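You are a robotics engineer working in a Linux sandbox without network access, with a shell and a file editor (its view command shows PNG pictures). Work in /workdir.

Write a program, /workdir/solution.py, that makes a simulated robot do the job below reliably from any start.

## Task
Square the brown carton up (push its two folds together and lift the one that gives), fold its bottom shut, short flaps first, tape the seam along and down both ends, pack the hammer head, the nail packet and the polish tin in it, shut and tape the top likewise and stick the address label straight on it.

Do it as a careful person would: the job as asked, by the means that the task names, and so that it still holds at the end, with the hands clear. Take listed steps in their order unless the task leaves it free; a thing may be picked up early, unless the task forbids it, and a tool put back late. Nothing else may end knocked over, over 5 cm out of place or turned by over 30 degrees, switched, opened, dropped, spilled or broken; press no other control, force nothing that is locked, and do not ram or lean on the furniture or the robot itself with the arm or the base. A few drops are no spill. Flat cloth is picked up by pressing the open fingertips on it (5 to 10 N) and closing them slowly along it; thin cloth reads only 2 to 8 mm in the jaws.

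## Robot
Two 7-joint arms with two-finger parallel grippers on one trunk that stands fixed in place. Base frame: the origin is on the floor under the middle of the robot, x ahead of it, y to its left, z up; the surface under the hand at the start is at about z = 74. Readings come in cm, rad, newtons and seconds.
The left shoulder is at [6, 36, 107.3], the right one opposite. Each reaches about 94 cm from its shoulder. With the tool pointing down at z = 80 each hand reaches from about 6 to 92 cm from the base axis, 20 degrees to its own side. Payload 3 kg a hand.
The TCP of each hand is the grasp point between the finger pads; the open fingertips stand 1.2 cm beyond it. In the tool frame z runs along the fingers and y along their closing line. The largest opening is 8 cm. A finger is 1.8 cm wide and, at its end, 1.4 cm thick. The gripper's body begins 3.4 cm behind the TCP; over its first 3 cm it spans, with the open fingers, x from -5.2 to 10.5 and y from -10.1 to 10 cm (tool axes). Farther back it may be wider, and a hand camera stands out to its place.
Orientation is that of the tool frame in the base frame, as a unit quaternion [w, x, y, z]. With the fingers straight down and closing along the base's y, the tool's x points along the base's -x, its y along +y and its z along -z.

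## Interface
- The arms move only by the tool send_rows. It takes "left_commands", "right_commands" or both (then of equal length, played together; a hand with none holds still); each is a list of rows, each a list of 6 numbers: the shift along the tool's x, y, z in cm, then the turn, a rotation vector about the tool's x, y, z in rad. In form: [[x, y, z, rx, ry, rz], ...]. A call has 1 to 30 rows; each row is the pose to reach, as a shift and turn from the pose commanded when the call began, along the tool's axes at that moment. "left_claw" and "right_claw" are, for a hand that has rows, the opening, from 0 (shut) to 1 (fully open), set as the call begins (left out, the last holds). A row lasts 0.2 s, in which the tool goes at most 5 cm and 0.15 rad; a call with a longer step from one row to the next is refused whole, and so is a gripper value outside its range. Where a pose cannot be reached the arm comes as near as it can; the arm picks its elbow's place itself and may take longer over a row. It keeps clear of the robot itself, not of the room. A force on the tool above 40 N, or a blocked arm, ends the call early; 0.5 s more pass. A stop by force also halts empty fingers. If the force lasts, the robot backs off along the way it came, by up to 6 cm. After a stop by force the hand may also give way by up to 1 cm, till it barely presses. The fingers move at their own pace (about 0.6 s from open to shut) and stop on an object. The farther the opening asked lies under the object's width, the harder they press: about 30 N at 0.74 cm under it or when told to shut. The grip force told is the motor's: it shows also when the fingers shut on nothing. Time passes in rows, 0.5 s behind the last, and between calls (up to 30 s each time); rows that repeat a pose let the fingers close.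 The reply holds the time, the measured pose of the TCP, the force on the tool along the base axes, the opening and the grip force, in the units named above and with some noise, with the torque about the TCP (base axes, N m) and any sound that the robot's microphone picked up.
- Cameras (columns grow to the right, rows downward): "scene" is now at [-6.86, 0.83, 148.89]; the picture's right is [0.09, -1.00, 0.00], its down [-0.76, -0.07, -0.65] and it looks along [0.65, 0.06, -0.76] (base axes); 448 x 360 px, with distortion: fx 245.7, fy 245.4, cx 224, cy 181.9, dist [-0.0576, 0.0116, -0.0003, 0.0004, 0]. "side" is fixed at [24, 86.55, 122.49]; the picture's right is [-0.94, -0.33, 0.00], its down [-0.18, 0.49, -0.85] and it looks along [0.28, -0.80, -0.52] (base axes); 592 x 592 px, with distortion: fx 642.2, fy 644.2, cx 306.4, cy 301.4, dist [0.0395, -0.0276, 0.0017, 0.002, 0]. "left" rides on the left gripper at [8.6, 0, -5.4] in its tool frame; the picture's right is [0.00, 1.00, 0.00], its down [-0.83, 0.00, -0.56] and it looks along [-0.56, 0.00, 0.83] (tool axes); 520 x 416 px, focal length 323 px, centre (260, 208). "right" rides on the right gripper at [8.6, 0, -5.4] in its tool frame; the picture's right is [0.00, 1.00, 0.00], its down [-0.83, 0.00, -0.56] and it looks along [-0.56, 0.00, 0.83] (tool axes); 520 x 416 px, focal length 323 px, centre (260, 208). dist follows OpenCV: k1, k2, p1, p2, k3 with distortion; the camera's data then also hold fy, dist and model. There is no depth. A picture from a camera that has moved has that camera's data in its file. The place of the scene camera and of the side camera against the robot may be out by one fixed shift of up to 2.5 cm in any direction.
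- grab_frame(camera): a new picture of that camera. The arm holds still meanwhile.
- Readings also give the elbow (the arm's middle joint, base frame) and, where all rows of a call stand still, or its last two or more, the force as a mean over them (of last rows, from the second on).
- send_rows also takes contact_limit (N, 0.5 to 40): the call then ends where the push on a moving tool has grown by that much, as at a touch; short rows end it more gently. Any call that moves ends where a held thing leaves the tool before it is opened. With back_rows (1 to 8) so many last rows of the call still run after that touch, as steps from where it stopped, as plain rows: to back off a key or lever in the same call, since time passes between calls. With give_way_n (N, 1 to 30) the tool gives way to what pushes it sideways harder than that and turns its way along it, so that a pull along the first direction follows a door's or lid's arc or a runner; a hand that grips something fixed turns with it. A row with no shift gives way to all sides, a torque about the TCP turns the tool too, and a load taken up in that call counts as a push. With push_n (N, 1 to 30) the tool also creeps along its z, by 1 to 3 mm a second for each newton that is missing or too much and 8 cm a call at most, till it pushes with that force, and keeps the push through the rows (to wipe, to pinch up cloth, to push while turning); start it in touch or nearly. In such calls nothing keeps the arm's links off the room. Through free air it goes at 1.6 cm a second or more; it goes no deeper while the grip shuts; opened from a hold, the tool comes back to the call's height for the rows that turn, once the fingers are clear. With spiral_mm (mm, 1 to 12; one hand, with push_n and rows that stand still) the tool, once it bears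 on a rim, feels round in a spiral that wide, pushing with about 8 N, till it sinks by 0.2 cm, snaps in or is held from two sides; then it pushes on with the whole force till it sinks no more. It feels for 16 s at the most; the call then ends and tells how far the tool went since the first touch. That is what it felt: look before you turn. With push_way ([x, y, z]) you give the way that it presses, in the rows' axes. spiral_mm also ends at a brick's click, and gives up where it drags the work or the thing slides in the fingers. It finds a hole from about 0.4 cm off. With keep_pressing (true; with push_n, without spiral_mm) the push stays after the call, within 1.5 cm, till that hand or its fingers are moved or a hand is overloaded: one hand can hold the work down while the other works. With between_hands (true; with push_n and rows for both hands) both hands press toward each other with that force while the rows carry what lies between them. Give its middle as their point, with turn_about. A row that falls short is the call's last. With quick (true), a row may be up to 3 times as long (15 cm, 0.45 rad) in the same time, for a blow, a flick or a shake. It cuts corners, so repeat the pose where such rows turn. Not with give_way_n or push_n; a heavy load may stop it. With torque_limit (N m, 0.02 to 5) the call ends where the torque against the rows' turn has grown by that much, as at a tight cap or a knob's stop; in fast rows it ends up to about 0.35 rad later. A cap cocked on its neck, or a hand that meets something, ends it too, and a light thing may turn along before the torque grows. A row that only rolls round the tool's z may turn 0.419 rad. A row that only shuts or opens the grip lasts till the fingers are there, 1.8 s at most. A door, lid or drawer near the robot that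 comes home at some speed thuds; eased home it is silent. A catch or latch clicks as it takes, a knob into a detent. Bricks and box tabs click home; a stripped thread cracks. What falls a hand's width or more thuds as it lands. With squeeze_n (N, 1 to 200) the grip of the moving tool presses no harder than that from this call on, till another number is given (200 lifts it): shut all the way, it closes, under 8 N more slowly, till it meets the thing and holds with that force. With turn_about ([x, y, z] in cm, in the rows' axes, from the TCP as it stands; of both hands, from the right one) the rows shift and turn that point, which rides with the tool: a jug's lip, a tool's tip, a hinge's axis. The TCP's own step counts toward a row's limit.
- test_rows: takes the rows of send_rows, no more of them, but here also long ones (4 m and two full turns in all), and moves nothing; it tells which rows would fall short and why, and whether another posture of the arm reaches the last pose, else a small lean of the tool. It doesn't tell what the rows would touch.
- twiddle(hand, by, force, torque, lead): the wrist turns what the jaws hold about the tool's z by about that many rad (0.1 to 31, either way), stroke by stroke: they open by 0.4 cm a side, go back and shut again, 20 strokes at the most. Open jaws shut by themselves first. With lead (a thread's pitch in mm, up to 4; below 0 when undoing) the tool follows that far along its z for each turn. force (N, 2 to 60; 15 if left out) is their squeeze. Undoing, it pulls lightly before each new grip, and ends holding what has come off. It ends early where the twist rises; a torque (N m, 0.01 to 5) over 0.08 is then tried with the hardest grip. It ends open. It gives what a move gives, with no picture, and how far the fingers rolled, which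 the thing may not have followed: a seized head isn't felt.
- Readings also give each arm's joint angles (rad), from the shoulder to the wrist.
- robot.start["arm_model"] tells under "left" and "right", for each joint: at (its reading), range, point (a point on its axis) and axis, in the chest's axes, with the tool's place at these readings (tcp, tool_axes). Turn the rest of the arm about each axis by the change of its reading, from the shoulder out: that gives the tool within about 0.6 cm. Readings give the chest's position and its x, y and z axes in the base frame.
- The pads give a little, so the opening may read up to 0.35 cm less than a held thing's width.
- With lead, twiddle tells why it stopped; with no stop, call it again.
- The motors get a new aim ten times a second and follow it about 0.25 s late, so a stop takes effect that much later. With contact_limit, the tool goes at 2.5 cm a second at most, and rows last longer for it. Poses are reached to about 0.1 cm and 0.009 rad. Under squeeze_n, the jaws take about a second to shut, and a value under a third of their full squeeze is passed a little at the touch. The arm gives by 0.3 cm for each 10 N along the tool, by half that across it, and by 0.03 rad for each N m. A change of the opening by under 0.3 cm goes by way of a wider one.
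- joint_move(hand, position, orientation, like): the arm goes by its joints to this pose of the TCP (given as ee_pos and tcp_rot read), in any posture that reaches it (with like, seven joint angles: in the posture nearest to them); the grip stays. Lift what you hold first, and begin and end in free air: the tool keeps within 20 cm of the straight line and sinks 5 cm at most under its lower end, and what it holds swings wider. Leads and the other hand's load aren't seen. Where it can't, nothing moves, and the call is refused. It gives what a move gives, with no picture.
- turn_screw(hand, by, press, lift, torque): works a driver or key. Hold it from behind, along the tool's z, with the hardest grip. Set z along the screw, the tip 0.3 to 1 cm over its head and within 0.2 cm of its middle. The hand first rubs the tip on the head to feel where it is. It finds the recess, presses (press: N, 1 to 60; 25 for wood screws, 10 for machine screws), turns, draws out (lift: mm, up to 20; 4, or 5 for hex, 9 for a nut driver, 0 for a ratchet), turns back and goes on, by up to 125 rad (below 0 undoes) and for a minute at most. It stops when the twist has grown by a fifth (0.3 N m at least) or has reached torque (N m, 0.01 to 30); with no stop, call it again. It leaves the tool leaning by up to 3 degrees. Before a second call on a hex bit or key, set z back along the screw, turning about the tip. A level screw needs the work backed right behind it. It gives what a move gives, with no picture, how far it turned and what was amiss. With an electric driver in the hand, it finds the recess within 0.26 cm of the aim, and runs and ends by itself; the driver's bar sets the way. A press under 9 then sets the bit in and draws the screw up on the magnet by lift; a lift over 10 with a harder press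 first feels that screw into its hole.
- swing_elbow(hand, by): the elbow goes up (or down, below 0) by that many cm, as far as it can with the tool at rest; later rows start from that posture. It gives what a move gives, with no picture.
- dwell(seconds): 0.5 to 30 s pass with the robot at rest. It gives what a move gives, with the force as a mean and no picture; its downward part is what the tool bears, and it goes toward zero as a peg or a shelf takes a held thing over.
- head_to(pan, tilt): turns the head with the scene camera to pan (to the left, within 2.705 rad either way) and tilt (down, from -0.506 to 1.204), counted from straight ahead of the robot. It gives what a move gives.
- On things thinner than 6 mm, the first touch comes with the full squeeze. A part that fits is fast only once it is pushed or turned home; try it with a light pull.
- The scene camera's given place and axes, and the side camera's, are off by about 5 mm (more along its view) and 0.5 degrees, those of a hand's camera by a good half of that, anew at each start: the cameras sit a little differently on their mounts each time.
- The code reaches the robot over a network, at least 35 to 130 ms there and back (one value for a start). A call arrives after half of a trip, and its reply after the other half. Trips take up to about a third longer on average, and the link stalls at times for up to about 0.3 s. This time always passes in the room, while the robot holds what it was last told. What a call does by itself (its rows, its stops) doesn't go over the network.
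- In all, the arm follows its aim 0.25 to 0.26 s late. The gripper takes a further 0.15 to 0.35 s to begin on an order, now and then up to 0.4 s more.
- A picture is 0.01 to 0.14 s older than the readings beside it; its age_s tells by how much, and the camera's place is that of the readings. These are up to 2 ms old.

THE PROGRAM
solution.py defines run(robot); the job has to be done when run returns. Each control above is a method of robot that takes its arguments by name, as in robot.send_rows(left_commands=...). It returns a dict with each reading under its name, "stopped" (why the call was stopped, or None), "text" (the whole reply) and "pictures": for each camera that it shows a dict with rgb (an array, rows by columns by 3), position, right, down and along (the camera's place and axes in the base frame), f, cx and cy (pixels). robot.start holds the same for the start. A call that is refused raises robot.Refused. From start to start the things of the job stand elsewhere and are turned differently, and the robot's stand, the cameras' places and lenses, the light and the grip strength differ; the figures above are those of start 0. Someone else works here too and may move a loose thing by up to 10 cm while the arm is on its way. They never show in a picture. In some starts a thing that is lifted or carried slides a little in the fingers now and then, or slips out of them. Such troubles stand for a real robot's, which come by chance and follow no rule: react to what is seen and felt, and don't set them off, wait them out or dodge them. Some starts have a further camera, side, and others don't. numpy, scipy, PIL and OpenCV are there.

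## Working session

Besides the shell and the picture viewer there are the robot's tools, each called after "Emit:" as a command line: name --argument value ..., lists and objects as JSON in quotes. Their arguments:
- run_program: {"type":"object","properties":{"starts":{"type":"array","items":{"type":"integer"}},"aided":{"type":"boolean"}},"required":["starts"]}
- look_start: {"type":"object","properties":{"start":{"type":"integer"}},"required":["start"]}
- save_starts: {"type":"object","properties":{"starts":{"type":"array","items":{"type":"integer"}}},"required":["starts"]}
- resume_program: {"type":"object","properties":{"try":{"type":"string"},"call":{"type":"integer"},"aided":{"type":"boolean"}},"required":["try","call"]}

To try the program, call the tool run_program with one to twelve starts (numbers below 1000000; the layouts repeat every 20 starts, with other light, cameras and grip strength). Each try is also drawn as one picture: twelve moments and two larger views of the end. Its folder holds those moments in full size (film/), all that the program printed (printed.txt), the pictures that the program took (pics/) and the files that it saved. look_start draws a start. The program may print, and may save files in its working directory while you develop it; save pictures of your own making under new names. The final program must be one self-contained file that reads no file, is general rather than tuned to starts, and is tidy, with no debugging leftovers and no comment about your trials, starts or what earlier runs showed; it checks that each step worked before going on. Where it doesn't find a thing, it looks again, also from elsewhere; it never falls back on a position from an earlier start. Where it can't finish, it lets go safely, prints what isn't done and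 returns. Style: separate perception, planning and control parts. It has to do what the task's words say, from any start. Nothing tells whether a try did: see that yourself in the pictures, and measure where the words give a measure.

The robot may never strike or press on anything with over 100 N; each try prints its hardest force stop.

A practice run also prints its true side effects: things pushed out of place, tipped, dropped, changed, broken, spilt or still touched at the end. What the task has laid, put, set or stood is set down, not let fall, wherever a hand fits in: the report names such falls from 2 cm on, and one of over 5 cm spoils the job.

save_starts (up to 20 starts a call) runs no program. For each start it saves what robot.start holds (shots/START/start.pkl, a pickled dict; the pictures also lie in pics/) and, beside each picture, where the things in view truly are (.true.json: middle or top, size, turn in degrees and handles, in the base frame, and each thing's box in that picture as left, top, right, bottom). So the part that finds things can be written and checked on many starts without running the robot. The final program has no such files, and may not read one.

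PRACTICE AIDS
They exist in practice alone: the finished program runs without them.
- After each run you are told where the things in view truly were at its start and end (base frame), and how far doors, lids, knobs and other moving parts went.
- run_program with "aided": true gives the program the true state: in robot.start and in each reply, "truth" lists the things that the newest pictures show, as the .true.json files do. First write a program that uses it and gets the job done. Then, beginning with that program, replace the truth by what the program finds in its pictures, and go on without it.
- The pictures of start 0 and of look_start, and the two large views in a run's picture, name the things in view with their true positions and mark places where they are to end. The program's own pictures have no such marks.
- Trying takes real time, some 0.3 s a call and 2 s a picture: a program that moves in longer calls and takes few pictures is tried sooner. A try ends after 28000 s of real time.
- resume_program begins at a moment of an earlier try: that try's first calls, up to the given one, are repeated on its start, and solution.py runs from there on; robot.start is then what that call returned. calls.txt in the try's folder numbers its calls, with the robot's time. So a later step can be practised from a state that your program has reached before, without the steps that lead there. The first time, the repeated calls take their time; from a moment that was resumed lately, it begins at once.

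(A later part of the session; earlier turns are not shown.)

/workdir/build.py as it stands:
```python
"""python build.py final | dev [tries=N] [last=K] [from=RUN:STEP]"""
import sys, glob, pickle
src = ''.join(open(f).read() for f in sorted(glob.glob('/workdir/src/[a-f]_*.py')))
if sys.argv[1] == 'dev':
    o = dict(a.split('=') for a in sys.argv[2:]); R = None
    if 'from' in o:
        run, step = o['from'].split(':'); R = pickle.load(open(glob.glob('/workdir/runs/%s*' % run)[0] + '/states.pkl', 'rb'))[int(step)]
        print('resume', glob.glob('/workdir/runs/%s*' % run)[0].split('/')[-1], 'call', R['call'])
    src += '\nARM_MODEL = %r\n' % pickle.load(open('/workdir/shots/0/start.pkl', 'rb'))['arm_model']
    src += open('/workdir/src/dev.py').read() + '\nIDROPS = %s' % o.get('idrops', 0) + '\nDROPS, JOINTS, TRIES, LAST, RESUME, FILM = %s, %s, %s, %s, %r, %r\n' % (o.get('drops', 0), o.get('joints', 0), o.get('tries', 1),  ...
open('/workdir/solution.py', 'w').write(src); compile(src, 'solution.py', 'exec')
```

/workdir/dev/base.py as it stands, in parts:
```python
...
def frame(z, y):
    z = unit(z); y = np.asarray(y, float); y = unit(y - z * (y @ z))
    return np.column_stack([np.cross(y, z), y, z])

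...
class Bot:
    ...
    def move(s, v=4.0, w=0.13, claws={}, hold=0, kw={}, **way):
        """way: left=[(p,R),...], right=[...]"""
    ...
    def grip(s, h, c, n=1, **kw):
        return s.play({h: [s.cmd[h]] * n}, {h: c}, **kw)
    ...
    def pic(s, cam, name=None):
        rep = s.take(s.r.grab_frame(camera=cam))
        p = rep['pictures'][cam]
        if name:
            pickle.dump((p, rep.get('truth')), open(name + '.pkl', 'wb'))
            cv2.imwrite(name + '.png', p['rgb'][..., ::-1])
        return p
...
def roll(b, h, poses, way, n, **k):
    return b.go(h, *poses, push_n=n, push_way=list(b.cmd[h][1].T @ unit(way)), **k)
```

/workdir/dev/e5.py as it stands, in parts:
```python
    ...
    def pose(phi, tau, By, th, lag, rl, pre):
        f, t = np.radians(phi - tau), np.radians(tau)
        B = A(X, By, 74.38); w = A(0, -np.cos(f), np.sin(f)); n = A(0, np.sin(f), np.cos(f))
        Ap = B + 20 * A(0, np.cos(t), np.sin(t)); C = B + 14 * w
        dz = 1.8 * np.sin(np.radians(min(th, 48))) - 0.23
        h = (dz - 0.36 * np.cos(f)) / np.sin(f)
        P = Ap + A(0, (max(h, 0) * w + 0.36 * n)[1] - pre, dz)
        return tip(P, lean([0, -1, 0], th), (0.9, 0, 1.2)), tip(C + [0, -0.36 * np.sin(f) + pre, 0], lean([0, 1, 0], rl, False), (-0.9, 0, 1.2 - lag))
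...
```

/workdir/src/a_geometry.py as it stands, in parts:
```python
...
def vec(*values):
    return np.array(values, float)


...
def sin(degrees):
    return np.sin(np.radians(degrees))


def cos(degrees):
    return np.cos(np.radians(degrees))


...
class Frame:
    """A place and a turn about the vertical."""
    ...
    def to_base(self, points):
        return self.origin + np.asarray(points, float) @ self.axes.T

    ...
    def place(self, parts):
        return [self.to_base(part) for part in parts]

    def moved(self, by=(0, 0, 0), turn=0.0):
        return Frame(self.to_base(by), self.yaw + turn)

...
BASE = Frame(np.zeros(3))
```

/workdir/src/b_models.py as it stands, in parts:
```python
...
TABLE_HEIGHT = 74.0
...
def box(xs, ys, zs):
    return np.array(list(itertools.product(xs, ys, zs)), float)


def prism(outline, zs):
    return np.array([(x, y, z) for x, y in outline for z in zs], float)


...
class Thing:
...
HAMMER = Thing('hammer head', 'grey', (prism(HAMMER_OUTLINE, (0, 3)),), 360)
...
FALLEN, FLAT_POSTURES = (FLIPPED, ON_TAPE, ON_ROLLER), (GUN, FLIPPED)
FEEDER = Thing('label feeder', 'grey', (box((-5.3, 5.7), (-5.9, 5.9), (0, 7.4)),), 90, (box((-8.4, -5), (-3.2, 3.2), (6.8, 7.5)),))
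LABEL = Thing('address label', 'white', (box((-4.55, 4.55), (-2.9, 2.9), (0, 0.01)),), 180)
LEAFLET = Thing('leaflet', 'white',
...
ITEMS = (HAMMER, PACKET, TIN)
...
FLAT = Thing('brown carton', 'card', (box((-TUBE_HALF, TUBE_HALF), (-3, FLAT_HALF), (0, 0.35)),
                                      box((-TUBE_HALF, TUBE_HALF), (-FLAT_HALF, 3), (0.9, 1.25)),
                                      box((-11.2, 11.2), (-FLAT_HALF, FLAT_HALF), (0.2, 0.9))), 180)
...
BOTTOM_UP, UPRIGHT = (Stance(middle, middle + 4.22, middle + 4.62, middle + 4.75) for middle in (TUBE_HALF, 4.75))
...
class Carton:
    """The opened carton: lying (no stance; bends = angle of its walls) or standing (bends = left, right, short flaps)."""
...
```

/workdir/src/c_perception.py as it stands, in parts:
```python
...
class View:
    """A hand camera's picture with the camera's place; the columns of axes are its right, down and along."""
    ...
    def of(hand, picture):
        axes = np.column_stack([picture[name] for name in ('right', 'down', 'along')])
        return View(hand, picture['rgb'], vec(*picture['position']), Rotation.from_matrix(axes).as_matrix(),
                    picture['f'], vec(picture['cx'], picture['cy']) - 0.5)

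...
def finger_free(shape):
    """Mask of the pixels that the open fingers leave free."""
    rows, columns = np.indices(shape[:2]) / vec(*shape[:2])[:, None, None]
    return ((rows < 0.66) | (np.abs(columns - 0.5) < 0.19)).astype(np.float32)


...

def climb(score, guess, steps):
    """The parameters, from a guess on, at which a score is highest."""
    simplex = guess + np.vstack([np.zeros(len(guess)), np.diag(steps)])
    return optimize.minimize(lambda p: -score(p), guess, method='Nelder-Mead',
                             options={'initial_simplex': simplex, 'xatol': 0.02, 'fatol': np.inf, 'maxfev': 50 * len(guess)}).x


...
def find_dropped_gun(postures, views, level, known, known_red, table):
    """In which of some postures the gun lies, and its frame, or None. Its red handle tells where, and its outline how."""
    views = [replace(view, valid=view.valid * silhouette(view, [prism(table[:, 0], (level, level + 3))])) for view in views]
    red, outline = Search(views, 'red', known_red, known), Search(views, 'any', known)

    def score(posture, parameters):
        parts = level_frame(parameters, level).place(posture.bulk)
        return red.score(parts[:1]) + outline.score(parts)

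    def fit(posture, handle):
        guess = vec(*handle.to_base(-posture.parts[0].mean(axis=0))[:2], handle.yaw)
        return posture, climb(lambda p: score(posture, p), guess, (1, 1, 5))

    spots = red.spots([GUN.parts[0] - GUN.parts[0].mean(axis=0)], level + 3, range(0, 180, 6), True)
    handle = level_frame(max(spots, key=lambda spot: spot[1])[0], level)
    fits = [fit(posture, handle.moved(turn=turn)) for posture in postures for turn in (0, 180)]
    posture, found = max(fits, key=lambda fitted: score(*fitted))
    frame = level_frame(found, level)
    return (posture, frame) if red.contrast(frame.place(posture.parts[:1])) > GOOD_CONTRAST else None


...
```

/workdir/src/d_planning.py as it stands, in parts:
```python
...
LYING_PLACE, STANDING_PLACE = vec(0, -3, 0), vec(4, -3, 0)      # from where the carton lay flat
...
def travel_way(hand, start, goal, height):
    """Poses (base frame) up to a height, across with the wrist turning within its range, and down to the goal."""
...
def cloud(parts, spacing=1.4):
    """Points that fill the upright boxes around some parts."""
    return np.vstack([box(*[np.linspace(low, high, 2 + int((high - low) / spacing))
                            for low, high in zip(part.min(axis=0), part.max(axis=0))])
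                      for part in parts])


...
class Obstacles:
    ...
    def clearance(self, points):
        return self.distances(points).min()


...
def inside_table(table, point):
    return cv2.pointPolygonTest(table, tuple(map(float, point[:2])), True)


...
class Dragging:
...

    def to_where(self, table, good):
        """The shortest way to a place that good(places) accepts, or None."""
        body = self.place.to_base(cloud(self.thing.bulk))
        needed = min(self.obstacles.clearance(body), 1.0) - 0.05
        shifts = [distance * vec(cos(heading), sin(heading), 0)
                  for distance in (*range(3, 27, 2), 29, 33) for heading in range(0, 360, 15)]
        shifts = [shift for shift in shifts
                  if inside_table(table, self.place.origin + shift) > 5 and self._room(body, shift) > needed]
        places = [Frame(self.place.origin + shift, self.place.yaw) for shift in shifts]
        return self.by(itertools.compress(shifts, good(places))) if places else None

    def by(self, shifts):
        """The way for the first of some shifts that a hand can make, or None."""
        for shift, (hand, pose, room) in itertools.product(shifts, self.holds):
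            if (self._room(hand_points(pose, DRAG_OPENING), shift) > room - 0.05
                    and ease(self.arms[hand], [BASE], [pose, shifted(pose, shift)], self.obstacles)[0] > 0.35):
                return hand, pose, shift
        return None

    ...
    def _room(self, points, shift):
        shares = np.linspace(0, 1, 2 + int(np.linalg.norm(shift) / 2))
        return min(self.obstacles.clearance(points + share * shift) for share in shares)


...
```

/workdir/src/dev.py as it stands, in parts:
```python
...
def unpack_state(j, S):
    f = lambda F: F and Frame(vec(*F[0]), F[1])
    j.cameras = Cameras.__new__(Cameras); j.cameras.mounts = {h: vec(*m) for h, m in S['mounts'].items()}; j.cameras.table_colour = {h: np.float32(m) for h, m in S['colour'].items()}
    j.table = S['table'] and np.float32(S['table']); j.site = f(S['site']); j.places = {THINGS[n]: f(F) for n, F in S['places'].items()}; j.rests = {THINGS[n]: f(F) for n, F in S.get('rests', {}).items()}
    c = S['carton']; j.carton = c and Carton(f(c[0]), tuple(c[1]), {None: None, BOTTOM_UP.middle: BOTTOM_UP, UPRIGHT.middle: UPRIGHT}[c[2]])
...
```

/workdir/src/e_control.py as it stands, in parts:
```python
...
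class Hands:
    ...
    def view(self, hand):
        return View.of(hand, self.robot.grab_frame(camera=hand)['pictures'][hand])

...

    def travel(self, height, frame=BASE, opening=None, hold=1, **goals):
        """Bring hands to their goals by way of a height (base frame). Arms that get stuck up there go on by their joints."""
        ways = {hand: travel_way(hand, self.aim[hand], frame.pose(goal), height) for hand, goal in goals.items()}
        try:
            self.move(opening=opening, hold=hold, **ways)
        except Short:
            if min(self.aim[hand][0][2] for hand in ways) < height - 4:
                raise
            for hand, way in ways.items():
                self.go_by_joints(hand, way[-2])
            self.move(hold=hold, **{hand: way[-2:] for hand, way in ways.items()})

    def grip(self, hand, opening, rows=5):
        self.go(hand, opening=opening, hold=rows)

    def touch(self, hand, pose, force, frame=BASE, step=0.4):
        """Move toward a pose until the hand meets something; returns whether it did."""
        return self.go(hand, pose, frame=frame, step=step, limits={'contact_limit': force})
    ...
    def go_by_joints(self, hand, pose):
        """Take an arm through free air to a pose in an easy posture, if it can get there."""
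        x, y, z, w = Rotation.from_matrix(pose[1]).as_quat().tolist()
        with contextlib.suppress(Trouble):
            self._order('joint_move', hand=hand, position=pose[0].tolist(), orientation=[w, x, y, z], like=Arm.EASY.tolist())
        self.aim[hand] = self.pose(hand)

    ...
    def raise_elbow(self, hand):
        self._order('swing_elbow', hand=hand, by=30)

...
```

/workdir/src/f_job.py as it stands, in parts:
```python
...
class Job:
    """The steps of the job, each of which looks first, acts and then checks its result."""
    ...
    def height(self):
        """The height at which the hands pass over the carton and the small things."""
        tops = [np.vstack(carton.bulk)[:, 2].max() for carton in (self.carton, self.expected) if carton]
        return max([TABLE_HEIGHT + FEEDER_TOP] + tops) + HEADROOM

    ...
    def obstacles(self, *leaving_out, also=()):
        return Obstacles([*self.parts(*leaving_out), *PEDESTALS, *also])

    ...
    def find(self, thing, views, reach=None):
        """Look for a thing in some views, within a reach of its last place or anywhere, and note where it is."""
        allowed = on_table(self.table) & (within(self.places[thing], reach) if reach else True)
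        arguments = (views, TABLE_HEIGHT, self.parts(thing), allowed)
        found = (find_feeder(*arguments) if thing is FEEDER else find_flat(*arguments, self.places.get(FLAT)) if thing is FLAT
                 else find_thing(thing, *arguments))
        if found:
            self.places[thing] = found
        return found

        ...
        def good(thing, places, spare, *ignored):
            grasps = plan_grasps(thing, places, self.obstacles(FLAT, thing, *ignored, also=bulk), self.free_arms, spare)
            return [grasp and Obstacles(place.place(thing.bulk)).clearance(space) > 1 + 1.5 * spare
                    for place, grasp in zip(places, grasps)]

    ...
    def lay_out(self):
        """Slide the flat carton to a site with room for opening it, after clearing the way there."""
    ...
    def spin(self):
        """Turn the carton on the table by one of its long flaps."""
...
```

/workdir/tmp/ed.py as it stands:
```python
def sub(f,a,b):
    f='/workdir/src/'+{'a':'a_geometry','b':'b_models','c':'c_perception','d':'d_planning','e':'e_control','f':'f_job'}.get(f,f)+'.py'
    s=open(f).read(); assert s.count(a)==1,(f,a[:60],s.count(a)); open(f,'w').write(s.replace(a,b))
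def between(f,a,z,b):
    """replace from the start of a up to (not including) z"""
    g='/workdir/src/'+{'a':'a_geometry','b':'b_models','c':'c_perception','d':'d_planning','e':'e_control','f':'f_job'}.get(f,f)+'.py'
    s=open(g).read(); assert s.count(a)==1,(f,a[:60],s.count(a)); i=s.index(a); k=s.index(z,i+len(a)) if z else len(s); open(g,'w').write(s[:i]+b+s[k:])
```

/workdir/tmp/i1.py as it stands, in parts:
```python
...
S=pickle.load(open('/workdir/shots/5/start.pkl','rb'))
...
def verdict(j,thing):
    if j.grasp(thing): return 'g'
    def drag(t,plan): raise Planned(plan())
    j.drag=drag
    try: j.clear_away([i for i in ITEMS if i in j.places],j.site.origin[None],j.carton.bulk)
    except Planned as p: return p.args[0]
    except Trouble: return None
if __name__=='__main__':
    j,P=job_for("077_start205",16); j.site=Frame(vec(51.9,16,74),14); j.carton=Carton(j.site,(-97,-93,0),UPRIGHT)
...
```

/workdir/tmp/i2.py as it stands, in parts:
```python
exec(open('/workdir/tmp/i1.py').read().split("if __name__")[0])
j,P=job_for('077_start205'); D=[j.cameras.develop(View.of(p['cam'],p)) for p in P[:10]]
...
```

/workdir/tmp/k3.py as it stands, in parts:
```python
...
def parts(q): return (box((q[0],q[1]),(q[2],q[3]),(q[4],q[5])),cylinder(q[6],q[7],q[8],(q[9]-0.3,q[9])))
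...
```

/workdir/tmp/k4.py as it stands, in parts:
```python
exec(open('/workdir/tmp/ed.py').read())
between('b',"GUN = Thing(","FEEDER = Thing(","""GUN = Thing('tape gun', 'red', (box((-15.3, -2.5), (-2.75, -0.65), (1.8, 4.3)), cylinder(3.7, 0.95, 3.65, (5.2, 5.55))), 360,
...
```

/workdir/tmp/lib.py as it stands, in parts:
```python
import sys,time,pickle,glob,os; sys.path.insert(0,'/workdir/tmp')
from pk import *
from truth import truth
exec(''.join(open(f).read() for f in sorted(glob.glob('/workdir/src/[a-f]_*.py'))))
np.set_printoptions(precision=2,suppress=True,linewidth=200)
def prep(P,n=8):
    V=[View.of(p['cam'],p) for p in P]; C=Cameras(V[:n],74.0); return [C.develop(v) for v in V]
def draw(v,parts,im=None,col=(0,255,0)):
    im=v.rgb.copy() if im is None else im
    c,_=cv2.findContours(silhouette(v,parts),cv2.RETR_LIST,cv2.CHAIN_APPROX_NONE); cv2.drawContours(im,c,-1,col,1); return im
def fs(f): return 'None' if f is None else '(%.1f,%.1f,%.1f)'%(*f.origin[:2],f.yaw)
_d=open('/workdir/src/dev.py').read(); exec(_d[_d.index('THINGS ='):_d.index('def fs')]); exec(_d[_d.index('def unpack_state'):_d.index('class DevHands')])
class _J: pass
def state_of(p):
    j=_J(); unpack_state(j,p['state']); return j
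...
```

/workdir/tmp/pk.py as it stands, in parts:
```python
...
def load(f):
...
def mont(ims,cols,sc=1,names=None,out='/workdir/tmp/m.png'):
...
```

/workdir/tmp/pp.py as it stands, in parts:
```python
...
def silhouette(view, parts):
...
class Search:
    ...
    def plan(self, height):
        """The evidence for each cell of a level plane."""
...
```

```bash
cd /workdir && cat > tmp/e1.py <<'E'
exec(open('/workdir/tmp/ed.py').read())
sub('c','''def climb(score, guess, steps):''','''def over_table(view, table, height):
    """The view without the pixels that look past the table's outline, taken at a height."""
    corners = prism(table[:, 0], (height,)) - view.position
    rays = view.rays(np.indices(view.valid.shape)[::-1].reshape(2, -1).T)
    inside = np.all(rays @ np.cross(corners, np.roll(corners, 1, axis=0)).T > 0, axis=1)
    return replace(view, valid=view.valid * inside.reshape(view.valid.shape))


def climb(score, guess, steps):''')
sub('c','''    views = [replace(view, valid=view.valid * silhouette(view, [prism(table[:, 0], (level, level + 3))])) for view in views]
''','''    views = [over_table(view, table, level + 3) for view in views]
''')
sub('f','''        arguments = (views, TABLE_HEIGHT, self.parts(thing), allowed)
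''','''        if thing in ITEMS:      # the floor is as grey as they may be
            views = [over_table(view, self.table, TABLE_HEIGHT) for view in views]
        arguments = (views, TABLE_HEIGHT, self.parts(thing), allowed)
''')
between('d','''    def to_where(self, table, good):''','''    def by(self, shifts):''','''    def to_where(self, table, good):
        """A short way to a place that good(places) accepts, well away from the table's edges if that can be, or None."""
        def inside(shift):
            return inside_table(table, self.place.origin + shift)

        body = self.place.to_base(cloud(self.thing.bulk))
        needed = min(self.obstacles.clearance(body), 1.0) - 0.05
        shifts = [distance * vec(cos(heading), sin(heading), 0)
                  for distance in (*range(3, 27, 2), 29, 33) for heading in range(0, 360, 15)]
        shifts = [shift for shift in shifts if inside(shift) > 5 and self._room(body, shift) > needed]
        shifts.sort(key=lambda shift: round(np.linalg.norm(shift) - 4 * min(inside(shift), 12)))
        places = [Frame(self.place.origin + shift, self.place.yaw) for shift in shifts]
        return self.by(itertools.compress(shifts, good(places))) if places else None

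''')
between('e','''    def travel(self, height''','''    def grip(self''','''    def travel(self, height, frame=BASE, opening=None, hold=1, **goals):
        """Bring hands to their goals by way of a height (base frame). Arms that get stuck try again in a better posture."""
        def ways():
            return {hand: travel_way(hand, self.aim[hand], frame.pose(goal), height) for hand, goal in goals.items()}

        try:
            self.move(opening=opening, hold=hold, **ways())
        except Short:
            in_free_air = min(self.aim[hand][0][2] for hand in goals) > height - 4
            for hand, way in ways().items():
                if in_free_air:
                    self.go_by_joints(hand, way[-2])
                else:
                    self.raise_elbow(hand)
            self.move(hold=hold, **ways())

''')
sub('b',"FEEDER = Thing('label feeder', 'grey', (box((-5.3, 5.7), (-5.9, 5.9), (0, 7.4)),), 90, (box((-8.4, -5), (-3.2, 3.2), (6.8, 7.5)),))",
"FEEDER = Thing('label feeder', 'grey', (box((-5.3, 5.7), (-5.9, 5.9), (0, 7.4)),), 90,\n               (box((-8.4, -5), (-3.2, 3.2), (6.8, 7.5)),))")
E
python tmp/e1.py && cat > tmp/j2.py <<'E'
exec(open('/workdir/tmp/i1.py').read().split("if __name__")[0])
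def job_state(run,step):
    j=Job(R); unpack_state(j,pickle.load(open('/workdir/runs/%s/states.pkl'%run,'rb'))[step]['state']); return j
def say(j,t,r): print(t.name,fs(j.places[t]),r if r in ('g',None) else (r[0],'to',(j.places[t].origin+r[2])[:2],'edge %.1f'%inside_table(j.table,j.places[t].origin+r[2])))
if __name__=='__main__':
    j=job_state('078_start216',9); j.site=Frame(vec(47.4,12,74),13); j.carton=Carton(j.site,(-96,-94,0),UPRIGHT); print({t.name:fs(f) for t,f in j.places.items()})
    t=time.time(); say(j,HAMMER,verdict(j,HAMMER)); print(time.time()-t)
    v=View.of('left',S['pictures']['left']); v=replace(v,valid=finger_free(v.rgb.shape)); t=time.time(); w=over_table(v,job_state('079_start205',2).table,74.); print(time.time()-t,w.valid.dtype,w.valid.mean())
    mont([v.rgb,(v.rgb*(0.3+0.7*w.valid[...,None])).astype(np.uint8)],2)
E
python tmp/j2.py
```

```text
{'leaflet': '(72.8,2.7,-3.8)', 'label feeder': '(63.9,34.1,-9.8)', 'tape gun': '(52.4,-26.4,10.0)', 'polish tin': '(31.2,-27.3,5.5)', 'nail packet': '(46.3,44.1,124.3)', 'hammer head': '(33.9,36.6,177.9)'}
hammer head (33.9,36.6,177.9) g
0.015784025192260742
0.030354976654052734 float32 0.57787997
```

View /workdir/tmp/m.png

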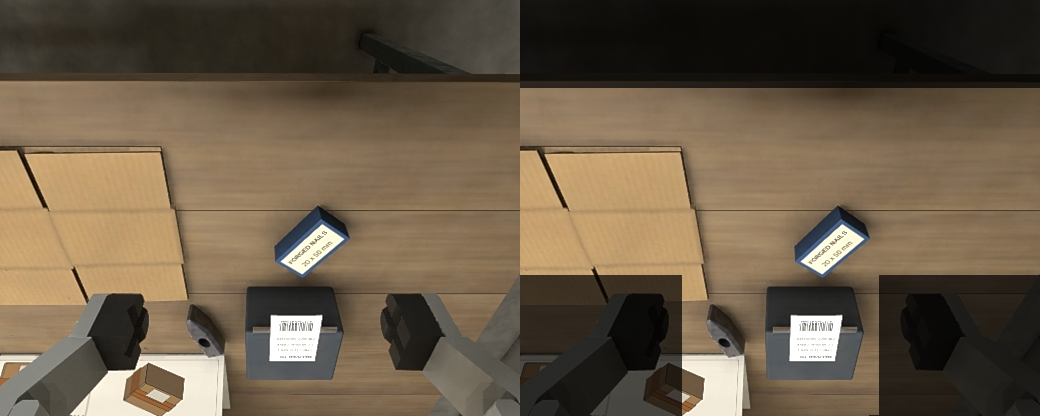

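```bash
cd /workdir && cat > tmp/j3.py <<'E'
exec(open('/workdir/tmp/j2.py').read().split("\nif __name__")[0])
# what the clearing before the slide and before the spin would do, per layout
class Stop(Exception): pass
def play(run):
    j=job_state(run,2); out=[]
    def drag(t,plan):
        r=plan(); a=j.places[t]; j.places[t]=Frame(a.origin+r[2],a.yaw); out.append('%s %s %.0fcm>(%.0f,%.0f) e%.0f'%(t.name[:4],r[0][0],np.linalg.norm(r[2]),*j.places[t].origin[:2],inside_table(j.table,j.places[t].origin)))
    j.drag=drag; j.find_again=lambda t,v: j.places[t]; j.look_out=lambda: None
    def slide(flat,way): j.places[FLAT]=way[-1]
    j.slide=slide
    try:
        j.lay_out(); del j.places[FLAT]; out.append('|'); j.carton=Carton(j.site.moved(STANDING_PLACE,-90),(0,0,88),BOTTOM_UP)
        def stop(*a): raise Stop
        j.look_at_carton=lambda: None; j.make_way=stop
        try: j.spin()
        except Stop: pass
    except Trouble as t: out.append('TROUBLE %s'%t)
    print(run,out,flush=True)
for run in sys.argv[1:]: play(run)
E
(timeout 560 python tmp/j3.py 079_start215 078_start216 079_start212 079_start213 078_start211 > tmp/a.txt 2>&1 &  timeout 560 python tmp/j3.py 079_start217 079_start219 079_start205 078_start214 078_start218 079_start210 079_start221 > tmp/b.txt 2>&1; wait); cat tmp/a.txt tmp/b.txt
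```

```text
079_start215 ['nail l 15cm>(37,53) e11', 'tape l 5cm>(50,-31) e26', 'hamm r 3cm>(34,28) e10', '|']
078_start216 ['|', 'hamm l 23cm>(36,55) e8']
079_start212 ['nail l 3cm>(41,42) e18', 'poli r 7cm>(40,-46) e13', 'tape r 13cm>(51,-34) e27', '|']
079_start213 ['nail l 9cm>(40,49) e16', 'tape r 9cm>(50,-35) e22', '|']
078_start211 ['nail l 3cm>(42,43) e14', 'tape r 5cm>(50,-31) e21', '|']
079_start217 ['hamm r 7cm>(41,42) e17', 'nail l 19cm>(48,49) e12', '|']
079_start219 ['poli r 7cm>(41,-46) e13', 'hamm l 5cm>(41,43) e18', 'tape r 7cm>(49,-33) e26', '|', 'nail r 5cm>(31,30) e8']
079_start205 ['nail l 3cm>(55,52) e16', 'hamm l 5cm>(75,31) e31', '|']
078_start214 ['nail l 5cm>(41,44) e12', '|', 'hamm r 7cm>(36,33) e7']
078_start218 ['hamm l 3cm>(52,51) e19', 'nail l 11cm>(43,46) e10', '|']
079_start210 ['nail l 13cm>(65,53) e16', 'hamm l 17cm>(64,43) e16', '|']
079_start221 ['|']
```

```bash
cd /workdir && python build.py final && python tmp/lint.py; cp solution.py bak/solution_082.py && cp -r src bak/src_082
```

```text
2288 lines; over 120/130/140/150: [95, 0, 0, 0]
```

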